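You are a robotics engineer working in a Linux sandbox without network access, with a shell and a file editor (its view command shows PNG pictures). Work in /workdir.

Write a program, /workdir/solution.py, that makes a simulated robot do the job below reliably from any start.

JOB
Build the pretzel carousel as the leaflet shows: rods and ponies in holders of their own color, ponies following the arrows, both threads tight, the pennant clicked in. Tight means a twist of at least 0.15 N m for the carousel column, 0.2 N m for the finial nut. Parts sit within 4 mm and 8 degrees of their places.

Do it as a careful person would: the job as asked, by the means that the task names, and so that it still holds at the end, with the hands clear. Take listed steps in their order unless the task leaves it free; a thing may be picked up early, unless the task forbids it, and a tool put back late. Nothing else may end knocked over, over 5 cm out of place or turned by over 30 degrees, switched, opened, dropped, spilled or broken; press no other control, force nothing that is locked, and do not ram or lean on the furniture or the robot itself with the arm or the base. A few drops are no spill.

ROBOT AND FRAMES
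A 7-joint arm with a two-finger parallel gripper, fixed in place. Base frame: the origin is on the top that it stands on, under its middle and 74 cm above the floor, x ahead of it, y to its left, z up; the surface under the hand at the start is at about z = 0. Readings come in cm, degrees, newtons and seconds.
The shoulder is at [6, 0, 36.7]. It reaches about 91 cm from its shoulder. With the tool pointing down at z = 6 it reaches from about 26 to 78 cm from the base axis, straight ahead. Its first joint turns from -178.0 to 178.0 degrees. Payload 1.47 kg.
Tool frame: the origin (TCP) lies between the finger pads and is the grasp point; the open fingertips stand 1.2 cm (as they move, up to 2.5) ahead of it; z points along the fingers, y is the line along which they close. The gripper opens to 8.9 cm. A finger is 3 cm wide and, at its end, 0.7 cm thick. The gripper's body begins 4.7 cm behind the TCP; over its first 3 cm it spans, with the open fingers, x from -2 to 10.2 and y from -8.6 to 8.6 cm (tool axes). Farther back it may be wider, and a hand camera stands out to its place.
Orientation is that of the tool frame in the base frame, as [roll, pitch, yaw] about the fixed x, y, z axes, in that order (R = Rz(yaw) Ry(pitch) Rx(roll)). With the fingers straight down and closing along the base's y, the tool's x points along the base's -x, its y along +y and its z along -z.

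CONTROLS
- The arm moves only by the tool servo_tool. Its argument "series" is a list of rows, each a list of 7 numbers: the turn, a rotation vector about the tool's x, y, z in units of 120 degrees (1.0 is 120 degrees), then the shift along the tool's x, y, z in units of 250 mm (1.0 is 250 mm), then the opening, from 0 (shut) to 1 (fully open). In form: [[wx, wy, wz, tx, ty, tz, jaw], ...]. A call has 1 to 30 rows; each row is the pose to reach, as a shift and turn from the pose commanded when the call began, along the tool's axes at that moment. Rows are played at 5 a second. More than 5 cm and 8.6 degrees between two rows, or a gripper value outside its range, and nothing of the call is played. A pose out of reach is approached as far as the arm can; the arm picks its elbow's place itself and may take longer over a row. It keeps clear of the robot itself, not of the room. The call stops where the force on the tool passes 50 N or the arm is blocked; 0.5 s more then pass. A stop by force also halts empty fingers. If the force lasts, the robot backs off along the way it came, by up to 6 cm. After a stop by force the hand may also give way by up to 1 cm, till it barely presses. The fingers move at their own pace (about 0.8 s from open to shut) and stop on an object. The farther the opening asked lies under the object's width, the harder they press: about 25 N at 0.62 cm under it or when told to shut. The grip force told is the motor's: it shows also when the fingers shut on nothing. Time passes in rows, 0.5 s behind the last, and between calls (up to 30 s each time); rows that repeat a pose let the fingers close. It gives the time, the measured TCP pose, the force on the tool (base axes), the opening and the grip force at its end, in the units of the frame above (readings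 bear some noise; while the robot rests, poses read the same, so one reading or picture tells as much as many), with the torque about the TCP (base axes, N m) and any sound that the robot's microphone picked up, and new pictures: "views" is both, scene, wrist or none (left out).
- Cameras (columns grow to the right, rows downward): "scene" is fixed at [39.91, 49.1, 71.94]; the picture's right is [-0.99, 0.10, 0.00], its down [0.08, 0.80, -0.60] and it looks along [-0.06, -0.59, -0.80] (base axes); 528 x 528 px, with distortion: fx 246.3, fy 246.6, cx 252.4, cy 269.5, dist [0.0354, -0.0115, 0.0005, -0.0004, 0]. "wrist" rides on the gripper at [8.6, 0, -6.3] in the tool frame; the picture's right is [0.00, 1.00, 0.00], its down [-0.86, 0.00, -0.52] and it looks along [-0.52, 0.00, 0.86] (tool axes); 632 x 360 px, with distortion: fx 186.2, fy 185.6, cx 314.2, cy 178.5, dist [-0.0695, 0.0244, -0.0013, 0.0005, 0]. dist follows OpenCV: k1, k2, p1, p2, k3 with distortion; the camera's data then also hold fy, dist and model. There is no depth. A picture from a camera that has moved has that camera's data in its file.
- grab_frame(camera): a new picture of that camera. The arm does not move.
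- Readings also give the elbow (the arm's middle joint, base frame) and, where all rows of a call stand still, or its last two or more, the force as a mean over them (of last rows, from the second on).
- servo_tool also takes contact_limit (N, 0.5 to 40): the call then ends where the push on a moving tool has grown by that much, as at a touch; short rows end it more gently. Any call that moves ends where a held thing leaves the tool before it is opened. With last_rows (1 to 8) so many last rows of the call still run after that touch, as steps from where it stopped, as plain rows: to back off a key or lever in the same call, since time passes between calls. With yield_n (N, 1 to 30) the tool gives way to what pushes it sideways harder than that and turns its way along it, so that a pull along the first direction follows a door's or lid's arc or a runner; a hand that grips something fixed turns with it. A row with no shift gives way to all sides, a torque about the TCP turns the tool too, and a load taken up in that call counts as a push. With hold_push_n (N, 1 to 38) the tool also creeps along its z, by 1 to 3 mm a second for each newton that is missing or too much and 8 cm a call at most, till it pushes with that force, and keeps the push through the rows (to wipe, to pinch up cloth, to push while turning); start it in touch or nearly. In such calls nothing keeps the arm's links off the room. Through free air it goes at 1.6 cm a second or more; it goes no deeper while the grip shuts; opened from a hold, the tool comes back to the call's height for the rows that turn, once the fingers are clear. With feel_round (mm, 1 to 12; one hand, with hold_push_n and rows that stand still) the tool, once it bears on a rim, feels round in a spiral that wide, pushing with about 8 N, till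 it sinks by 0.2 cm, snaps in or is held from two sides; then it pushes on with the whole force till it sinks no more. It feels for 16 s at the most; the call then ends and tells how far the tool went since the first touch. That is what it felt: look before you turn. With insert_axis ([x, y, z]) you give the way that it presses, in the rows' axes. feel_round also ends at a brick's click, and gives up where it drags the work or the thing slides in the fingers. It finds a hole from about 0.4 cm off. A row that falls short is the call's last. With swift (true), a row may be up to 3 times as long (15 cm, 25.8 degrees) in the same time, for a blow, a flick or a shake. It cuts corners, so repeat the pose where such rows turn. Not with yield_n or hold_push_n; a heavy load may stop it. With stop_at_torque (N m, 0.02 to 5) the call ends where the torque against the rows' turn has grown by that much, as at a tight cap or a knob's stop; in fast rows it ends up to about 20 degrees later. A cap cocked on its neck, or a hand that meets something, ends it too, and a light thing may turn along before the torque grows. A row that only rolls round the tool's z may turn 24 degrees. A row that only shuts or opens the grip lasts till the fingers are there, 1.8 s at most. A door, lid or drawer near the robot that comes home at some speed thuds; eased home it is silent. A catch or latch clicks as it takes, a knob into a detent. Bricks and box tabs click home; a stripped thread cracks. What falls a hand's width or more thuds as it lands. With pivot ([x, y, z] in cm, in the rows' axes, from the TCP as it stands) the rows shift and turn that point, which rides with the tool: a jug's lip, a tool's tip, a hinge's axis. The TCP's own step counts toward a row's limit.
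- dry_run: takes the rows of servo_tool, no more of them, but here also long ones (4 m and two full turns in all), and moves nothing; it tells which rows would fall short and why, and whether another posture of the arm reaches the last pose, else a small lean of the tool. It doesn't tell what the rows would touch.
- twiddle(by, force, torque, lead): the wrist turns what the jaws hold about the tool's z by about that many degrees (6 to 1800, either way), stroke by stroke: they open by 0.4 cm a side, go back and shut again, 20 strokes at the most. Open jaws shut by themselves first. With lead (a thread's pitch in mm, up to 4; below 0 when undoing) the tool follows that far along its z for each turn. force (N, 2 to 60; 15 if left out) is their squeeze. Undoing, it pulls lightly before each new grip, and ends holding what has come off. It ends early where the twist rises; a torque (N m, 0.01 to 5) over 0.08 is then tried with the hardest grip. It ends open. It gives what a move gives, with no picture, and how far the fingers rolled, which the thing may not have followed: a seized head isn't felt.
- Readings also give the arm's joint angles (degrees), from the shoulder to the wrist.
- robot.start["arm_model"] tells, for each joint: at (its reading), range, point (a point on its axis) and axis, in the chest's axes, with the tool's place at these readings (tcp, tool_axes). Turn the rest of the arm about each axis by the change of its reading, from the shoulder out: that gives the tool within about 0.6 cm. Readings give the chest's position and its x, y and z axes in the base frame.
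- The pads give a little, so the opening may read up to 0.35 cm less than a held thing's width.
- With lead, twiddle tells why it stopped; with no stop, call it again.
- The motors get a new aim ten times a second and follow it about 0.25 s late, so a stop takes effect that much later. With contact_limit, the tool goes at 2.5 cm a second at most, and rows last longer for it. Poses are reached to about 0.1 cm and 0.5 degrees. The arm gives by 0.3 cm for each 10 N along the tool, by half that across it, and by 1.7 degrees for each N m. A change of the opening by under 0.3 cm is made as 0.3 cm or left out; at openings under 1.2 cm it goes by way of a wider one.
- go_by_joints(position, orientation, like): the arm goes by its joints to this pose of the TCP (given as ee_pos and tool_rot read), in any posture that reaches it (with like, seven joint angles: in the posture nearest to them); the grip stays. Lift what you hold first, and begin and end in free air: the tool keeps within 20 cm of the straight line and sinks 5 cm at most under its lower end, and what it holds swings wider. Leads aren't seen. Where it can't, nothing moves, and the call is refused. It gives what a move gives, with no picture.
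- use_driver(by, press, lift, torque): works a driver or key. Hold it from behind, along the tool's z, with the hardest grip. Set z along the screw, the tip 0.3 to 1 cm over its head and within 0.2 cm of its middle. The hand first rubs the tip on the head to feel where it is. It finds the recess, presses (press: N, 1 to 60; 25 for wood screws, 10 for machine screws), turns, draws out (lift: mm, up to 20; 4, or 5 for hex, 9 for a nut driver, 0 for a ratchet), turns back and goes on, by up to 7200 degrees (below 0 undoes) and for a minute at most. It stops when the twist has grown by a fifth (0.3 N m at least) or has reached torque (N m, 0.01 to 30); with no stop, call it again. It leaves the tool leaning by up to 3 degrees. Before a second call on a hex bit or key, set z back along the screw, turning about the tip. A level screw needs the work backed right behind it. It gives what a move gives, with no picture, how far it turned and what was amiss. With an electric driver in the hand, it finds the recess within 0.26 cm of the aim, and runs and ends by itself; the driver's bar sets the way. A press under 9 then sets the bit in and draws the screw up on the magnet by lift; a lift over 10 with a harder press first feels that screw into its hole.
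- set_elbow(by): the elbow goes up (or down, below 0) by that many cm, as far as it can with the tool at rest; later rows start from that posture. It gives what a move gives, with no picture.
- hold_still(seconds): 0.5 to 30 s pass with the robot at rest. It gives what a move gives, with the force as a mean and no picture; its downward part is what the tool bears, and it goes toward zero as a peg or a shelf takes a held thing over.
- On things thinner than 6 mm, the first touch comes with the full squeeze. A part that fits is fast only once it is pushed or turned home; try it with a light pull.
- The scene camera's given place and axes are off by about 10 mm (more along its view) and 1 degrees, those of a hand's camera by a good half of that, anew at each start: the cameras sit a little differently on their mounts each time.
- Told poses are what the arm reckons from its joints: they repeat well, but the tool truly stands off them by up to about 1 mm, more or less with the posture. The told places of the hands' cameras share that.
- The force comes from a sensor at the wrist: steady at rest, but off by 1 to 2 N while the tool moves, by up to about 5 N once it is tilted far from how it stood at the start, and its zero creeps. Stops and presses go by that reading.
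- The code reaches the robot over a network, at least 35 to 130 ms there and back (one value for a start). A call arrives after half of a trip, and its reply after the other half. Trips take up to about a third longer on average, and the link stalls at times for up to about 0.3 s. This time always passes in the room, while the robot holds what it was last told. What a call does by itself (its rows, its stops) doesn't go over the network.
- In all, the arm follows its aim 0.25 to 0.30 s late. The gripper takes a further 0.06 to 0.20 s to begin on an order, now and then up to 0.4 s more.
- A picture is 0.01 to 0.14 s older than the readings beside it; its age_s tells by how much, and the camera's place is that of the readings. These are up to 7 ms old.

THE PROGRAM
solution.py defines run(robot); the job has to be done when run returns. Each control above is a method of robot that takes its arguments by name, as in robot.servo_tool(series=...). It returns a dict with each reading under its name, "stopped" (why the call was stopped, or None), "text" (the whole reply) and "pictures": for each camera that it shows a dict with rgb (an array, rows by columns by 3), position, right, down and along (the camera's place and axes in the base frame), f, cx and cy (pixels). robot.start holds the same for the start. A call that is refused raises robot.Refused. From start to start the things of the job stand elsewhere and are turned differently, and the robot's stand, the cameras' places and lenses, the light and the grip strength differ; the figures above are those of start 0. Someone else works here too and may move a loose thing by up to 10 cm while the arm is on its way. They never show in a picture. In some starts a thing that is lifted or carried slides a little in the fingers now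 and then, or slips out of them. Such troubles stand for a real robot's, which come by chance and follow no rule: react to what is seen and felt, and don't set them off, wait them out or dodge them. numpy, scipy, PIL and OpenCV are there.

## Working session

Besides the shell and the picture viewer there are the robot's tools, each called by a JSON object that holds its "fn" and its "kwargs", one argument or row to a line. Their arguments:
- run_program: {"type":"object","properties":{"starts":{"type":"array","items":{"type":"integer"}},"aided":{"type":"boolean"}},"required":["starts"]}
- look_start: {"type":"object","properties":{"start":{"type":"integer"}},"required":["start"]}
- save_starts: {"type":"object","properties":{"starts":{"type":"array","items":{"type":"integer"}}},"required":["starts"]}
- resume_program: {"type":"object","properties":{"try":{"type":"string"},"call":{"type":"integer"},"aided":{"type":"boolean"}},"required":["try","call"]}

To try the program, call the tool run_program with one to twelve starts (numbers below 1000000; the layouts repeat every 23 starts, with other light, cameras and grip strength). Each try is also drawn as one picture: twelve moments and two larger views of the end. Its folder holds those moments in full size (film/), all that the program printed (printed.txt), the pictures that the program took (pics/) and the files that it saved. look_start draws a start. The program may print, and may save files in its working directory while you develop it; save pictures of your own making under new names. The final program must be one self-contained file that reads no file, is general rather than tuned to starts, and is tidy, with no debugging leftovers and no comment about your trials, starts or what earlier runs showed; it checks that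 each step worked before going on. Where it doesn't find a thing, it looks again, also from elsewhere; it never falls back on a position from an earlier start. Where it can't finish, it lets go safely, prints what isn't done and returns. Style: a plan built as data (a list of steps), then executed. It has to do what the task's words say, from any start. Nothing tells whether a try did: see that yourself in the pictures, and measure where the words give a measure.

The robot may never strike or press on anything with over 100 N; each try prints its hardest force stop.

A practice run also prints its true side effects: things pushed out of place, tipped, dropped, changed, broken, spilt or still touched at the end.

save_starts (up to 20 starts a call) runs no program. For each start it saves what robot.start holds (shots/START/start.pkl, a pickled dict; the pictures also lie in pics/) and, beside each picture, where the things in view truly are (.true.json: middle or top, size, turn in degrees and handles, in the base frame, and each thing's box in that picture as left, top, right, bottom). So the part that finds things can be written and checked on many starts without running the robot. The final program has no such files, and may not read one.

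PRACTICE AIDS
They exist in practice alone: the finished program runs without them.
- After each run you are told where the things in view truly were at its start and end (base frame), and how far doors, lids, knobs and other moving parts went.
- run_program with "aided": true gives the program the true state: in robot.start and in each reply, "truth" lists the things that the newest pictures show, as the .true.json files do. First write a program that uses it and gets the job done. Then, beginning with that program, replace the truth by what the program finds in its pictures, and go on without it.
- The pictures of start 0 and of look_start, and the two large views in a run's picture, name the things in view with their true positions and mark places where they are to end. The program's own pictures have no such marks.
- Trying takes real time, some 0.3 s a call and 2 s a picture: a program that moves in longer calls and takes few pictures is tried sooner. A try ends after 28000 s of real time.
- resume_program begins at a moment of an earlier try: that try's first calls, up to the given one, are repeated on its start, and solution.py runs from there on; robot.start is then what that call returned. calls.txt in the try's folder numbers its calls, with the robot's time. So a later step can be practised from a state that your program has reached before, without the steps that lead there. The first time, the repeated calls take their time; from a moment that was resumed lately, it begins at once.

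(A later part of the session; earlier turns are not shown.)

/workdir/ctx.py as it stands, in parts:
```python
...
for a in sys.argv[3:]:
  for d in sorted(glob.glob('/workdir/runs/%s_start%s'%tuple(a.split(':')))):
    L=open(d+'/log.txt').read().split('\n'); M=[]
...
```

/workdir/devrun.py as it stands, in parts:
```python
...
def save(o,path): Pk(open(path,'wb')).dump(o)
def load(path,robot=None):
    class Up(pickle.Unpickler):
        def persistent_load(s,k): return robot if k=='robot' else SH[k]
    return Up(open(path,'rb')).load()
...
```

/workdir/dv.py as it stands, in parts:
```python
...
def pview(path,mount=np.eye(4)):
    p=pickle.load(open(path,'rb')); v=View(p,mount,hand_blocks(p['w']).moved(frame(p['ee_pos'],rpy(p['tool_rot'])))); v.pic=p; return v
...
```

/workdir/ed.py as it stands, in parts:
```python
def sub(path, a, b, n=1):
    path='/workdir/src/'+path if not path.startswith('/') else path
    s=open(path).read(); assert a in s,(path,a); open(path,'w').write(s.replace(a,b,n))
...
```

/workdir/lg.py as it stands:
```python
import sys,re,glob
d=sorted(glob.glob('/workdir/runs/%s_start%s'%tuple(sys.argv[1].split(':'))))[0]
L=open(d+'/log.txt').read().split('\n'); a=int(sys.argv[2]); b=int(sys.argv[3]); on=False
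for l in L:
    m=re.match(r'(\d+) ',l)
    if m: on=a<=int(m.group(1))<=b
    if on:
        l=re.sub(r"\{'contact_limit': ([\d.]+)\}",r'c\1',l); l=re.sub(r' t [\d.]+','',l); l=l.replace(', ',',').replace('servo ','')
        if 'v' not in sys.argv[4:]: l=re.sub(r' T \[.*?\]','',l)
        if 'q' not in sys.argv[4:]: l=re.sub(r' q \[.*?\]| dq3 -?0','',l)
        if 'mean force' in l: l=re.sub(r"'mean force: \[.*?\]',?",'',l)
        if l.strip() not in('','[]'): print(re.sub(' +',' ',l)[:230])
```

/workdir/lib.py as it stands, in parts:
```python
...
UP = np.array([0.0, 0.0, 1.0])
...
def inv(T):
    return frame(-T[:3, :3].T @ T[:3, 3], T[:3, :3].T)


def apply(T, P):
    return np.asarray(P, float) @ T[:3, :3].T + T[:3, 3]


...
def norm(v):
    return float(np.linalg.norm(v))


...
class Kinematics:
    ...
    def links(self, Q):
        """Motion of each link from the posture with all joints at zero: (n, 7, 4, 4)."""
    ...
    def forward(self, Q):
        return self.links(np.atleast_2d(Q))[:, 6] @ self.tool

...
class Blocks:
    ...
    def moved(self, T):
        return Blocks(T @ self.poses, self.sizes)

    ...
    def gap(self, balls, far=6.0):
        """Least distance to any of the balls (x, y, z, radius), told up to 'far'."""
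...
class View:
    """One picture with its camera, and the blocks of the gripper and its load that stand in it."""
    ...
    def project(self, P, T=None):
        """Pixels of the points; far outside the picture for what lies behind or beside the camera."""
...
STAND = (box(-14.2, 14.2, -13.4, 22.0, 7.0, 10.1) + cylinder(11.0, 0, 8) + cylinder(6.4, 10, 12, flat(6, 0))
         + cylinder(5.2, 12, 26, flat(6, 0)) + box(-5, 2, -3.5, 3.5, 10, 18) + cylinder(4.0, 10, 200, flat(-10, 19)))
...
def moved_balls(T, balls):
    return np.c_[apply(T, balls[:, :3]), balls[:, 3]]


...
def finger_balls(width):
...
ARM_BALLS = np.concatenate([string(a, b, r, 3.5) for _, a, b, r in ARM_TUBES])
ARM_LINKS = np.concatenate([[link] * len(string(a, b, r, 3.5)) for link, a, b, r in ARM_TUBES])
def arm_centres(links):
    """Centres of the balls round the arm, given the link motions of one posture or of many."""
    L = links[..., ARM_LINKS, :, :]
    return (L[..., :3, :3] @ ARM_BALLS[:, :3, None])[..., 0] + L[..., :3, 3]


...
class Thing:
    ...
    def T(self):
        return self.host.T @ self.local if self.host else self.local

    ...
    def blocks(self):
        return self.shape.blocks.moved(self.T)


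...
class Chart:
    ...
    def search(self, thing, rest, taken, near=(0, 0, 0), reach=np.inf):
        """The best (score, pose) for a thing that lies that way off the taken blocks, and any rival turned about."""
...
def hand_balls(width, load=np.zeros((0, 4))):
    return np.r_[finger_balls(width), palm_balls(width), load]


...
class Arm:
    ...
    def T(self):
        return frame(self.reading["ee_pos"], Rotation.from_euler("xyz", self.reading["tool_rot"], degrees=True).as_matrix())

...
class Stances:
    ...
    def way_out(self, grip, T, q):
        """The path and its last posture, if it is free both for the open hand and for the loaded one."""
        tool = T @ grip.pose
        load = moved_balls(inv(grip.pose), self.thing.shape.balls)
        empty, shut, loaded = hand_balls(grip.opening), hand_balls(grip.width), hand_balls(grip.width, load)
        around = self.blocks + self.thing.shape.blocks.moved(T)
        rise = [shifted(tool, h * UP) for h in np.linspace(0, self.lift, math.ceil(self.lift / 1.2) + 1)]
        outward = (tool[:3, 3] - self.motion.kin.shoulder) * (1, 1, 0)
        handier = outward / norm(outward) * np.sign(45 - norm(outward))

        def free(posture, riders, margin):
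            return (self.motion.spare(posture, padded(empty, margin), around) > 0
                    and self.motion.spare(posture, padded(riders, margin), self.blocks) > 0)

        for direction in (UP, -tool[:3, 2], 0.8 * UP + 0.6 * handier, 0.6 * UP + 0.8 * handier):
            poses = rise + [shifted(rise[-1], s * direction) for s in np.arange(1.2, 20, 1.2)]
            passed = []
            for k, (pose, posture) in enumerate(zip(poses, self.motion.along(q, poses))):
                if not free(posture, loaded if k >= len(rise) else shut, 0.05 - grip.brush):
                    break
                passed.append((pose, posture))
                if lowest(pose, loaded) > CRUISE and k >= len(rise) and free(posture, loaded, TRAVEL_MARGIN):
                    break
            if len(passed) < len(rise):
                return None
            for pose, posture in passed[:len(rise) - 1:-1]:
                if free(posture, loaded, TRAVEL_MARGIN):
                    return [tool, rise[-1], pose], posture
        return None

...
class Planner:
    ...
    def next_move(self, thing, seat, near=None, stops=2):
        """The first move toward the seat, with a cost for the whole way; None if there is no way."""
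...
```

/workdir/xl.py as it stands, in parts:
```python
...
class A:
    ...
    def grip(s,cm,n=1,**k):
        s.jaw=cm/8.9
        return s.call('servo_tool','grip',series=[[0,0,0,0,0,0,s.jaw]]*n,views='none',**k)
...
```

```bash
cd /workdir && cat > t_way.py <<'E'
import sys,glob,re,ast; sys.path.insert(0,'/workdir')
import devrun
from lib import *
tot=collections.Counter()
for d in sorted(glob.glob('runs/%s_start*'%sys.argv[1]),key=lambda d:int(d.split('start')[1])%23):
    j=devrun.load(sorted(glob.glob(d+'/job*.pkl'))[0]); tb=j.scene.table; kin=j.motion.kin; near=np.sign(inv(tb.T)[1,3])
    last=None; held=False; out=[]; w0=9; n=0
    for l in open(d+'/log.txt'):
        m=re.search(r' w ([\d.]+) q (\[.*?\])',l)
        if not m: continue
        w=float(m[1]); q=np.array(ast.literal_eval(m[2]),float)
        if abs(w-w0)>0.25: held=w<w0 and ' n1 ' in l and w>0.3 and lastlow
        w0=w
        lastlow='contact_limit' in l
        if 'go_by' in l and held and last is not None:
            P=kin.forward(np.linspace(last,q,12))[:,:3,3]; e=tb.half[1]-near*apply(inv(tb.T),P)[:,1]; n+=1
            L=np.linalg.norm(np.diff(P,axis=0),axis=1)
            for b in (0,5,10,20,99): tot[b]+=L[e[1:]<b].sum()
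            tot['high']+=L[P[1:,2]>32].sum()
            if e.min()<8: out.append('%s:w%.1f e%.0f z%.0f'%(l.split()[0],w,e.min(),P[np.argmin(e),2]))
        last=q
    print(int(d.split('start')[1])%23,n,' '.join(out)[:170])
print({k:round(v/tot[99],3) for k,v in tot.items()})
E
python3 t_way.py '04[12]'
```

```text
0 43 284:w5.3 e5 z20
1 45 
2 37 450:w5.3 e5 z43 451:w5.3 e5 z43 474:w5.3 e7 z20
3 36 
4 55 41:w2.2 e5 z26 60:w1.6 e7 z29
5 126 407:w5.3 e7 z8 436:w5.3 e7 z18
6 34 60:w2.2 e3 z26 79:w1.6 e5 z29 278:w5.3 e6 z20
7 76 
8 52 39:w2.2 e5 z29 40:w2.2 e1 z32 41:w2.2 e1 z32
9 34 40:w2.2 e7 z21
10 39 39:w2.2 e4 z21 59:w1.6 e6 z29 544:w2.8 e5 z45 545:w2.8 e5 z45
10 34 39:w2.2 e4 z21 59:w1.6 e6 z29
11 45 
12 36 411:w5.3 e6 z20
13 50 41:w2.2 e-9 z40 42:w2.2 e-9 z39 43:w2.2 e-0 z24 62:w1.6 e6 z29 127:w2.2 e6 z26 128:w2.2 e4 z23 148:w1.6 e7 z29
14 52 327:w5.3 e8 z25 329:w5.3 e8 z25 458:w5.3 e8 z25 460:w5.3 e8 z25 546:w5.3 e6 z26 547:w5.3 e6 z26
15 60 280:w5.3 e5 z33 281:w5.3 e5 z33 306:w5.3 e7 z20 354:w5.3 e-0 z29 355:w5.3 e-1 z27 356:w5.3 e1 z23 357:w5.3 e5 z23 505:w5.3 e-1 z29 506:w5.3 e-1 z27 507:w5.3 e1 z22 508:w5
16 41 
17 47 357:w5.3 e7 z26 358:w5.3 e7 z26 450:w5.3 e6 z25 451:w5.3 e6 z23
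18 42 46:w2.2 e-1 z17 47:w2.2 e-1 z17 67:w1.6 e6 z29
19 44 59:w1.6 e8 z29
20 42 292:w5.3 e7 z20 313:w5.3 e6 z26 314:w5.3 e6 z26
21 45 
22 71 
{0: np.float64(0.003), 5: np.float64(0.007), 10: np.float64(0.027), 20: np.float64(0.11), 99: np.float64(1.0), 'high': np.float64(0.14)}
```

```bash
while [ ! -f /tmp/bash_jobs.1000/a5ff81af56b0/rc ]; do sleep 5; done; cat /tmp/bash_jobs.1000/a5ff81af56b0/stdout
```

```text
0 half [62. 40.] base 36 -> 13 [  0. -32.] | column 19 stop 23 cost 9.0 way min 21 zmax 22 toil 0.0 68s
1 half [61. 42.] base 42  | column 34 stop 22 cost 9.5 way min 20 zmax 26 toil 0.0 1s
2 half [59. 40.] base 37 -> 26 [56. 13.] | column 25 stop 29 cost 7.1 way min 17 zmax 22 toil 0.0 38s
3 half [58. 39.] base 35  | column 20 stop 24 cost 7.7 way min 25 zmax 21 toil 0.0 1s
4 half [60. 40.] base 40  | column 19 stop 23 cost 8.4 way min 21 zmax 21 toil 0.0 1s
5 half [60. 41.] base 36  | column 22 stop 24 cost 8.0 way min 25 zmax 22 toil 0.0 1s
6 half [60. 40.] base 40 -> 19 [  5. -49.] | column 23 stop 36 cost 11.6 way min 23 zmax 19 toil 0.0 49s
7 half [60. 40.] base 33  | column 31 stop 24 cost 6.4 way min 23 zmax 21 toil 0.0 1s
8 half [60. 40.] base 37  | column 28 stop 24 cost 7.0 way min 23 zmax 21 toil 0.0 1s
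9 half [59. 40.] base 37  | column 26 stop 23 cost 7.4 way min 22 zmax 21 toil 0.0 2s
10 half [60. 40.] base 35  | column 18 stop 24 cost 7.5 way min 21 zmax 21 toil 0.0 1s
11 half [60. 40.] base 33  | column 23 stop 24 cost 7.8 way min 21 zmax 21 toil 0.0 1s
12 half [59. 40.] base 35 -> 13 [ 32. -32.] | column 36 stop 38 cost 10.4 way min 33 zmax 18 toil 0.0 53s
13 half [60. 40.] base 34  | column 32 stop 24 cost 7.8 way min 23 zmax 22 toil 0.0 1s
14 half [62. 42.] base 30 -> 32 [37. 15.] | column 25 stop 32 cost 8.9 way min 31 zmax 22 toil 0.0 37s
15 half [60. 40.] base 31 -> 19 [32. 25.] | column 30 stop 34 cost 7.5 way min 35 zmax 21 toil 0.0 35s
16 half [62. 42.] base 42 -> 34 [35. 11.] | column 23 stop 32 cost 7.3 way min 23 zmax 21 toil 0.0 69s
17 half [60. 41.] base 17 -> 31 [38. 13.] | column 16 stop 32 cost 7.8 way min 23 zmax 22 toil 0.0 47s
18 half [61. 41.] base 39  | column 29 stop 28 cost 10.3 way min 23 zmax 19 toil 0.3 1s
19 half [60. 40.] base 35  | column 19 stop 24 cost 8.1 way min 22 zmax 21 toil 0.5 1s
20 half [60. 40.] base 35 -> 13 [ 35. -37.] | column 27 stop 32 cost 8.2 way min 28 zmax 22 toil 0.0 30s
21 half [61. 41.] base 34  | column 24 stop 24 cost 7.7 way min 24 zmax 21 toil 0.0 1s
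22 half [61. 41.] base 36  | column 21 stop 24 cost 7.4 way min 22 zmax 21 toil 0.0 1s
```

```bash
cd /workdir && python3 lg.py 042:240 524 548 q v | cut -c1-210; python3 - <<'E'
import sys; sys.path.insert(0,'/workdir')
import devrun
from dv import *
d='runs/042_start240'
ims=[]
for n in (128,129):
    e=devrun.load(d+'/s%03d.pkl'%n); v=pview(d+'/p%03d.pkl'%n,e.mount); ims.append(v.rgb)
print([(str(t),t.T[:3,3].round(1)) for t in e.scene.things if not t.host])
q=np.array([21,18,-25,161,-113,-8,51.]); L=e.motion.kin.links(q[None])[0]; arm=np.c_[arm_centres(L),ARM_BALLS[:,3]]
hb=moved_balls(L[6]@e.motion.kin.tool,hand_balls(3.8))
for name,b in [('stand',STAND)]+[(str(t),t.blocks()) for t in e.scene.things]:
    g=[b.gap(arm[ARM_LINKS==k]) for k in (3,4,5)]+[b.gap(hb)]
    if min(g)<6: print(name,np.round(g,1))
print(arm[ARM_LINKS>=4].round(1))
from PIL import Image
Image.fromarray(np.concatenate(ims,1)).save('v/a.png')
E
```

```text
524 n1 d0.00 dq3 0 [40.42,25.7,30.63] [179.8,14.9,131.9] F [-0.4,-0.7,0.7] T [0.12,-0.04,0.05] w 3.82 q [47,-6,-3,128,-18,60,-79]
525 go_by dq 3 [53.59,0.54,36.95] [125.8,6.0,52.0] F [-0.8,-1.6,0.3] T [0.15,-0.07,0.21] w 3.82 q [44,-17,-26,140,-77,54,12]
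526 go_by dq 2 [39.0,8.72,15.21] [-179.9,-0.2,59.8] F [-0.4,-0.5,0.6] T [0.08,-0.06,0.02] w 3.82 q [62,32,-61,127,-138,-45,93]
527 pic p128
 fit finial nut n56 m0.91 [-0. 0.02 0.02] [ 0. -0. 0.] 
528 c7.0 n7 d16.70 dq3 34 [26.15,5.34,5.18] [-179.9,-0.2,59.8] F [-0.3,-0.5,0.8] T [0.08,-0.06,0.02] w 3.82 q [25,18,-28,160,-114,-9,53]
529 pic p129
 fit finial nut n45 m0.96 [ 0.03 0. -0.02] [ 0. 0. -0.] 
530 c7.0 n2 d2.48 dq3 3 [26.0,5.25,5.07] [-179.9,-0.2,59.9] F [0.0,-1.4,2.9] T [0.08,-0.03,0.04] w 3.85 q [21,18,-25,161,-113,-8,51]
 ['stopped in row 1: TOUCH']
## screw on the finial nut: something is in the way [939s]
531 n16 d16.88 dq3 -41 [39.02,8.8,15.24] [-179.9,-0.1,59.8] F [-0.4,-0.5,0.6] T [0.07,-0.06,0.01] w 3.82 q [66,35,-66,128,-133,-47,88]
532 n1 d0.00 dq3 0 [39.01,8.82,15.23] [-179.9,-0.2,59.8] F [-0.4,-0.4,0.7] T [0.06,-0.07,0.01] w 3.82 q [66,35,-66,128,-133,-47,88]
533 go_by dq 2 [39.09,8.77,15.22] [-179.8,-0.1,-0.1] F [-0.4,-0.2,0.6] T [0.04,-0.07,0.02] w 3.82 q [63,32,-62,127,-138,-45,152]
534 pic p130
 fit finial nut n36 m0.86 [-0.11 -0.26 0.01] [-0. -0. 0.] 
535 c7.0 n7 d16.84 dq3 32 [26.04,5.1,5.24] [180.0,0.0,0.1] F [-0.5,-0.4,0.7] T [0.07,-0.08,0.02] w 3.82 q [26,18,-29,161,-112,-9,110]
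536 pic p131
 fit finial nut n72 m0.93 [ 0.07 -0.01 -0.03] [-0. -0. -0.] 
537 c7.0 n2 d2.45 dq3 29 [24.23,4.6,3.75] [179.9,0.3,0.1] F [-0.2,-0.6,0.6] T [0.1,-0.03,0.02] w 3.82 q [-5,19,0,161,-124,0,119]
538 c4.0 n4 d1.00 dq3 5 [24.19,4.56,2.73] [179.9,0.3,0.1] F [-0.3,-0.5,0.7] T [0.08,-0.06,0.02] w 3.82 q [-10,22,5,160,-128,3,123]
539 n1 d0.00 dq3 1 [24.17,4.56,2.74] [179.8,-0.2,0.0] F [-0.2,-0.4,0.9] T [0.05,-0.04,0.02] w 2.77 q [-11,22,6,160,-129,3,124]
540 n2 d1.00 dq3 -4 [24.18,4.55,3.71] [179.8,-0.2,0.1] F [-0.3,-0.5,0.2] T [0.08,-0.06,0.02] w 2.77 q [-7,19,2,162,-126,1,120]
541 n18 d19.29 dq3 -75 [39.08,8.74,15.22] [-180.0,-0.1,-0.1] F [-0.5,-0.5,0.1] T [0.08,-0.09,0.01] w 2.77 q [69,41,-72,129,-127,-51,142]
541 go_by_joints REFUSED it found no way there; nothing moved {'position': [69.5,4.4,31.5],'like': [51.2,24.5,-58.4,117.0,-72.5,-8.9,89.6],'orientation': [177.1,-51.7,-6.5]}
542 go_by dq 1 [57.14,11.02,20.26] [-176.3,-31.6,1.6] F [-0.8,-0.8,-0.6] T [0.1,-0.1,0.05] w 2.77 q [59,32,-64,123,-100,-29,116]
543 go_by dq 4 [69.46,4.37,31.46] [177.4,-51.7,-6.6] F [-0.7,-1.4,-1.1] T [0.1,-0.14,0.17] w 2.77 q [52,25,-59,118,-69,-10,86]
544 go_by dq 2 [68.23,-13.71,45.29] [-179.6,-40.1,-34.2] F [-0.6,-1.3,-0.4] T [0.15,-0.07,0.14] w 2.77 q [31,8,-42,105,-19,33,37]
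545 go_by dq 12 [40.58,25.62,26.94] [-179.9,0.2,42.0] F [-0.1,-0.4,-0.1] T [0.07,-0.04,0.02] w 2.77 q [49,-3,-12,131,-1,53,-5]
546 pic p132
 fit finial nut HELD n49 m0.65 [0. 0. 0.04] [ 0. -0. 0.] 
 fit finial nut HELD n51 m0.20 [-0. 0. -0.08] [0. 0. 0.] 
 fit finial nut HELD n54 m0.20 [-0. 0. -0.07] [0. 0. 0.] 
 fit finial nut HELD n49 m0.24 [ 0. -0. -0.06] [-0. -0. -0.] 
 fit base n146 m0.95 [ 0.05 -0.04 0.02] [0. 0. 0.] | err [ 0.06 -0.02] z0 0.0/0.0 tilt 0 dyaw -0.1
547 c7.0 n2 d1.05 dq3 0 [40.68,25.58,25.94] [-180.0,0.1,41.9] F [-0.4,-0.5,0.0] T [0.08,-0.07,0.02] w 2.77 q [48,-2,-12,131,-1,51,-5]
548 pic p133
 fit finial nut HELD n49 m0.80 [0. 0. 0.02] [ 0. -0. 0.] 
 fit finial nut HELD n51 m0.27 [-0. 0. -0.01] [ 0. -0. 0.] 
 fit base n143 m0.93 [0.01 0.01 0.01] [-0. 0. 0.] | err [ 0.06 -0.01] z0 0.0/0.0 tilt 0 dyaw -0.1
[('base', array([40.6, 25.6,  0. ])), ('leaflet', array([47.8, 41.2,  0. ])), ('rod rack', array([57. , 19.1,  0. ])), ('pony tray', array([72.4, 24. , -0. ])), ('peg block', array([23.4, 15. , -0. ])), ('finial nut', array([24.2,  4.8,  0. ]))]
stand [6.  6.  6.  5.1]
canopy [6.  6.  6.  4.3]
peg block [6.  6.  6.  4.5]
finial nut [ 6.  6.  6. -0.]
[[27.8  0.5 48.6  4.8]
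 [27.6  0.  46.3  4.8]
 [27.4 -0.4 44.   4.8]
 [27.1 -0.8 41.7  4.8]
 [27.1 -0.8 41.7  4.2]
 [26.5 -1.5 38.6  4.2]
 [26.  -2.1 35.6  4.2]
 [25.4 -2.8 32.5  4.2]
 [24.8 -3.5 29.5  4.2]
 [29.5 -1.7 29.5  4.4]
 [28.3  0.5 29.9  4.4]
 [27.1  2.8 30.3  4.4]
 [25.9  5.1 30.8  4.4]
 [25.9  5.1 29.8  4.2]
 [25.9  5.  27.1  4.2]
 [25.9  5.  24.4  4.2]
 [25.8  5.  21.8  4.2]]
```

View /workdir/v/a.png

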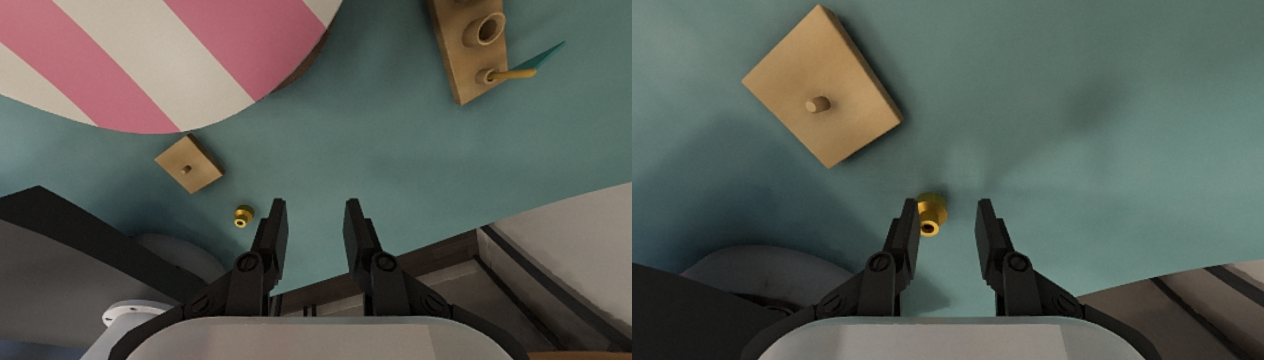

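```bash
cd /workdir && python3 - <<'E'
from ed import *
sub('m_plan.py','''        """The path and its last posture, if it is free both for the open hand and for the loaded one."""
''','''        """The path and its last posture, if it is free both for the open hand and for the loaded one.
        On a path that runs sideways, the open fingers have to keep well off the thing itself."""
''')
sub('m_plan.py','''        around = self.blocks + self.thing.shape.blocks.moved(T)
''','''        own = self.thing.shape.blocks.moved(T)
        around = self.blocks + own
''')
sub('m_plan.py','''        for direction in (UP, -tool[:3, 2], 0.8 * UP + 0.6 * handier, 0.6 * UP + 0.8 * handier):
''','''        for direction, berth in ((UP, -1), (-tool[:3, 2], -1), (0.8 * UP + 0.6 * handier, 0.4), (0.6 * UP + 0.8 * handier, 0.4)):
''')
sub('m_plan.py','''                if not free(posture, loaded if k >= len(rise) else shut, 0.05 - grip.brush):
                    break
''','''                grazes = k >= len(rise) and own.gap(moved_balls(pose, finger_balls(grip.opening))) < berth - grip.brush
                if grazes or not free(posture, loaded if k >= len(rise) else shut, 0.05 - grip.brush):
                    break
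''')
sub('m_plan.py','''        for direction, berth in ((UP, -1), (-tool[:3, 2], -1), (0.8 * UP + 0.6 * handier, 0.4), (0.6 * UP + 0.8 * handier, 0.4)):
''','''        for direction, leeway in ((UP, 0), (-tool[:3, 2], 0), (0.8 * UP + 0.6 * handier, 0.4), (0.6 * UP + 0.8 * handier, 0.4)):
''')
sub('m_plan.py','< berth - grip.brush','< leeway - grip.brush')
E
sh mk.sh; grep -n "def way_out" -A34 src/m_plan.py; python3 - <<'E'
import sys,glob; sys.path.insert(0,'/workdir')
import devrun
from lib import *
f=[p for p in sorted(glob.glob('runs/042_start240/job*.pkl')) if int(p[-8:-4])<=524][-1]
j=devrun.load(f); s=[s for s in j.plan if s.thing is j.kit.nut][0]
m=j.planner.next_move(s.thing,s.seat,j.arm.joints); print(f,m.cost,[p[:3,3].round(1) for p in m.stances[0].path],m.stances[0].posture.round(0),m.stances[0].path[0][:3,:3].round(2))
E
(python3 t_edge.py 0 > /tmp/e0.txt 2>&1 & python3 t_edge.py 1 > /tmp/e1.txt 2>&1; wait; touch /tmp/edone) > /dev/null 2>&1 &
```

```text
69:    def way_out(self, grip, T, q):
70-        """The path and its last posture, if it is free both for the open hand and for the loaded one.
71-        On a path that runs sideways, the open fingers have to keep well off the thing itself."""
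72-        tool = T @ grip.pose
73-        load = moved_balls(inv(grip.pose), self.thing.shape.balls)
74-        empty, shut, loaded = hand_balls(grip.opening), hand_balls(grip.width), hand_balls(grip.width, load)
75-        own = self.thing.shape.blocks.moved(T)
76-        around = self.blocks + own
77-        rise = [shifted(tool, h * UP) for h in np.linspace(0, self.lift, math.ceil(self.lift / 1.2) + 1)]
78-        outward = (tool[:3, 3] - self.motion.kin.shoulder) * (1, 1, 0)
79-        handier = outward / norm(outward) * np.sign(45 - norm(outward))
80-
81-        def free(posture, riders, margin):
82-            return (self.motion.spare(posture, padded(empty, margin), around) > 0
83-                    and self.motion.spare(posture, padded(riders, margin), self.blocks) > 0)
84-
85-        for direction, leeway in ((UP, 0), (-tool[:3, 2], 0), (0.8 * UP + 0.6 * handier, 0.4), (0.6 * UP + 0.8 * handier, 0.4)):
86-            poses = rise + [shifted(rise[-1], s * direction) for s in np.arange(1.2, 20, 1.2)]
87-            passed = []
88-            for k, (pose, posture) in enumerate(zip(poses, self.motion.along(q, poses))):
89-                grazes = k >= len(rise) and own.gap(moved_balls(pose, finger_balls(grip.opening))) < leeway - grip.brush
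90-                if grazes or not free(posture, loaded if k >= len(rise) else shut, 0.05 - grip.brush):
91-                    break
92-                passed.append((pose, posture))
93-                if lowest(pose, loaded) > CRUISE and k >= len(rise) and free(posture, loaded, TRAVEL_MARGIN):
94-                    break
95-            if len(passed) < len(rise):
96-                return None
97-            for pose, posture in passed[:len(rise) - 1:-1]:
98-                if free(posture, loaded, TRAVEL_MARGIN):
99-                    return [tool, rise[-1], pose], posture
100-        return None
101-
102-    def best(self):
103-        """For each grip, its cheapest way so far."""
runs/042_start240/job0523.pkl 4.939237054785688 [array([24.2,  4.8,  2.7]), array([24.2,  4.8,  3.7]), array([39. ,  8.7, 15.2])] [  61.   31.  -60.  126. -140.  -44.  124.] [[ 0.87  0.5   0.  ]
 [ 0.5  -0.87  0.  ]
 [ 0.    0.   -1.  ]]
```

```bash
cd /workdir && cat > t_end.py <<'E'
# t_end.py run starts... : the four look-over pictures of each try, cropped round the base
import sys,glob,json,re
import numpy as np, cv2
from PIL import Image
from lib import View
run=sys.argv[1]; rows=[]
for a in sys.argv[2:]:
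    st,x,y=a.split(','); B=np.array([float(x),float(y),6.0]); d='runs/%s_start%s'%(run,st); good=[]
    for f in sorted(glob.glob(d+'/pics/*_wrist.json'),key=lambda f:int(f.split('/')[-1].split('_')[0])):
        p=json.load(open(f)); r=B-p['position']; dist=np.linalg.norm(r)
        if abs(dist-28)<0.7 and r@p['along']/dist>0.9995: good.append((f,p))
    ims=[]
    for f,p in good[-4:][::2]:
        p['rgb']=np.array(Image.open(f[:-4]+'png').convert('RGB')); u,v=View(p).project(B[None]-[0,0,1.5])[0].astype(int)
        ims.append(cv2.resize(p['rgb'][v-75:v+75,u-75:u+75],(330,330),interpolation=cv2.INTER_CUBIC))
    while len(ims)<2: ims.append(np.zeros((330,330,3),np.uint8))
    im=np.concatenate(ims,1); cv2.putText(im,st,(4,20),0,0.7,(255,255,0),2); rows.append(im)
if len(rows)%2: rows.append(rows[0]*0)
Image.fromarray(np.concatenate([np.concatenate(rows[i:i+2],1) for i in range(0,len(rows),2)],0)).save('v/a.png')
E
python3 t_end.py 044 1012,1.0,-33.0 1014,55.7,-0.7 1018,0.5,-47.8 1020,40.6,23.7 1022,40.6,25.6 1023,40.7,-6.8
```

```text
(no output)
```

View /workdir/v/a.png

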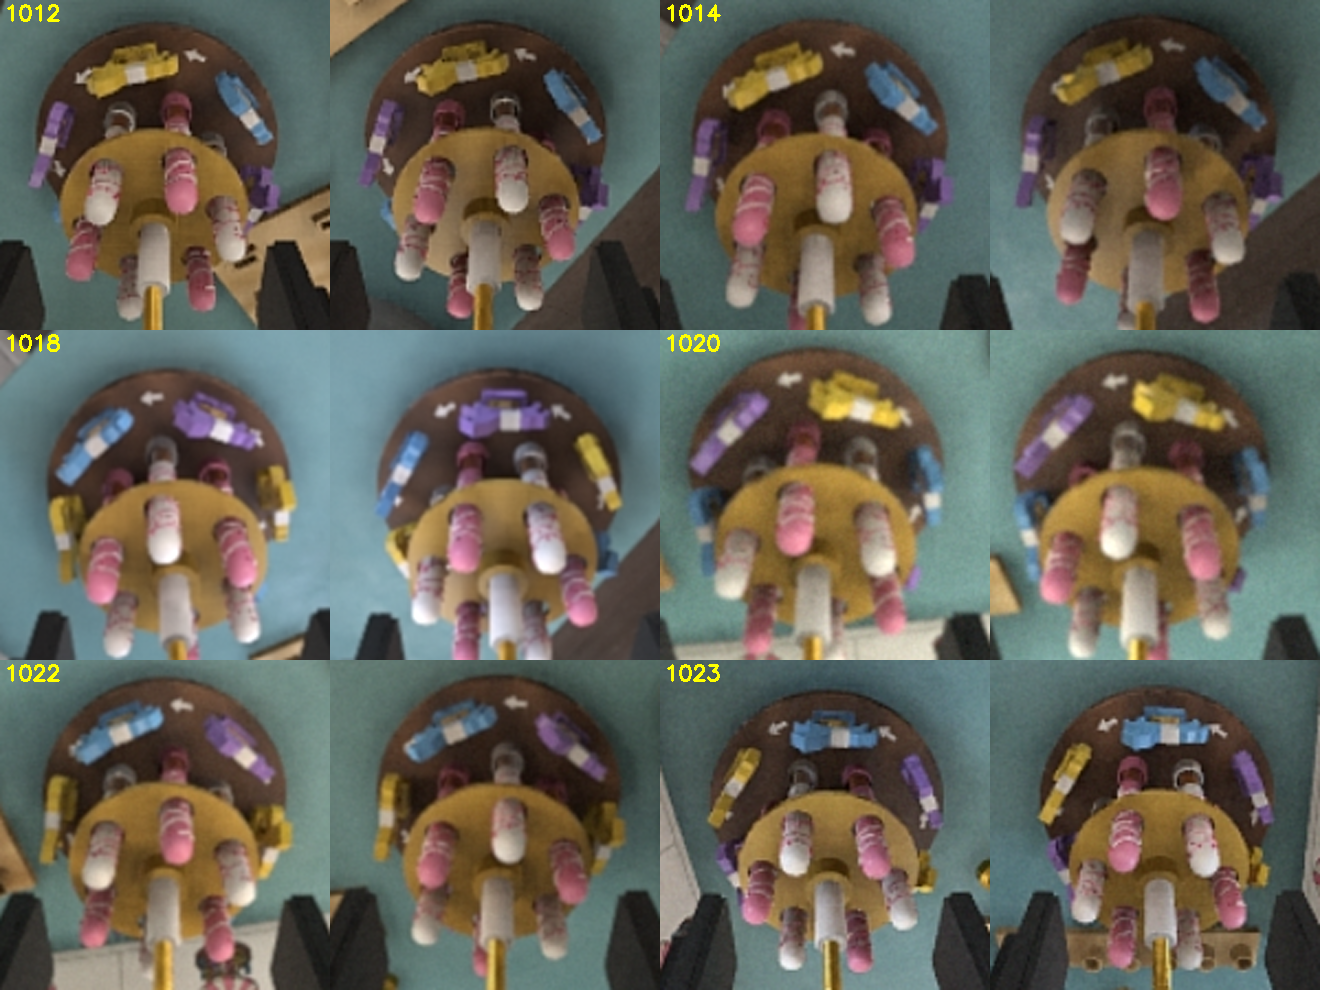

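```bash
cd /workdir && python3 - <<'E'
from ed import *
sub('m_plan.py','''        for direction, leeway in ((UP, 0), (-tool[:3, 2], 0), (0.8 * UP + 0.6 * handier, 0.4), (0.6 * UP + 0.8 * handier, 0.4)):
''','''        slants = [(up * UP + aside * handier, 0.4) for up, aside in ((0.8, 0.6), (0.6, 0.8))]
        for direction, leeway in [(UP, 0), (-tool[:3, 2], 0)] + slants:
''')
E
for i in $(seq 110); do [ -f /tmp/edone ] && break; sleep 5; done; sort -n /tmp/e0.txt /tmp/e1.txt | sed 's/half \[[^]]*\]//'; sh mk.sh
```

```text
0  base 36 -> 13 [  0. -32.] | column 19 stop 23 cost 9.0 way min 21 zmax 22 toil 0.0 70s
1  base 42  | column 34 stop 22 cost 9.5 way min 20 zmax 26 toil 0.0 1s
2  base 37 -> 26 [56. 13.] | column 25 stop 29 cost 7.1 way min 17 zmax 22 toil 0.0 39s
3  base 35  | column 20 stop 24 cost 7.7 way min 25 zmax 21 toil 0.0 1s
4  base 40  | column 19 stop 23 cost 8.4 way min 21 zmax 21 toil 0.0 1s
5  base 36  | column 22 stop 24 cost 8.0 way min 25 zmax 22 toil 0.0 1s
6  base 40 -> 19 [  5. -49.] | column 23 stop 36 cost 11.6 way min 23 zmax 19 toil 0.0 48s
7  base 33  | column 31 stop 24 cost 6.4 way min 23 zmax 21 toil 0.0 1s
8  base 37  | column 28 stop 24 cost 7.0 way min 23 zmax 21 toil 0.0 1s
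9  base 37  | column 26 stop 23 cost 7.4 way min 22 zmax 21 toil 0.0 2s
10  base 35  | column 18 stop 24 cost 7.5 way min 21 zmax 21 toil 0.0 1s
11  base 33  | column 23 stop 24 cost 7.8 way min 21 zmax 21 toil 0.0 1s
12  base 35 -> 13 [ 32. -32.] | column 36 stop 38 cost 10.4 way min 33 zmax 18 toil 0.0 53s
13  base 34  | column 32 stop 24 cost 7.8 way min 23 zmax 22 toil 0.0 1s
14  base 30 -> 32 [37. 15.] | column 25 stop 32 cost 8.9 way min 31 zmax 22 toil 0.0 35s
15  base 31 -> 19 [32. 25.] | column 30 stop 34 cost 7.5 way min 35 zmax 21 toil 0.0 37s
16  base 42 -> 34 [35. 11.] | column 23 stop 32 cost 7.3 way min 23 zmax 21 toil 0.0 67s
17  base 17 -> 31 [38. 13.] | column 16 stop 32 cost 7.8 way min 23 zmax 22 toil 0.0 46s
18  base 39  | column 29 stop 28 cost 10.3 way min 23 zmax 19 toil 0.3 1s
19  base 35  | column 19 stop 24 cost 8.1 way min 22 zmax 21 toil 0.5 1s
21  base 34  | column 24 stop 24 cost 7.7 way min 24 zmax 21 toil 0.0 1s
```

```bash
cd /workdir && for i in $(seq 60); do [ -f /tmp/edone ] && break; sleep 3; done; tail -2 /tmp/e0.txt; cp -r src src_046 && cp lib.py solution.py && python3 -c "
import sys,glob; sys.path.insert(0,'/workdir')
import solution, devrun
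j=devrun.load('runs/042_start240/job0523.pkl'); s=[s for s in j.plan if s.thing is j.kit.nut][0]
print(j.planner.next_move(s.thing,s.seat,j.arm.joints).cost)"
```

```text
20 half [60. 40.] base 35 -> 13 [ 35. -37.] | column 27 stop 32 cost 8.2 way min 28 zmax 22 toil 0.0 31s
22 half [61. 41.] base 36  | column 21 stop 24 cost 7.4 way min 22 zmax 21 toil 0.0 1s
4.939237054785688
```

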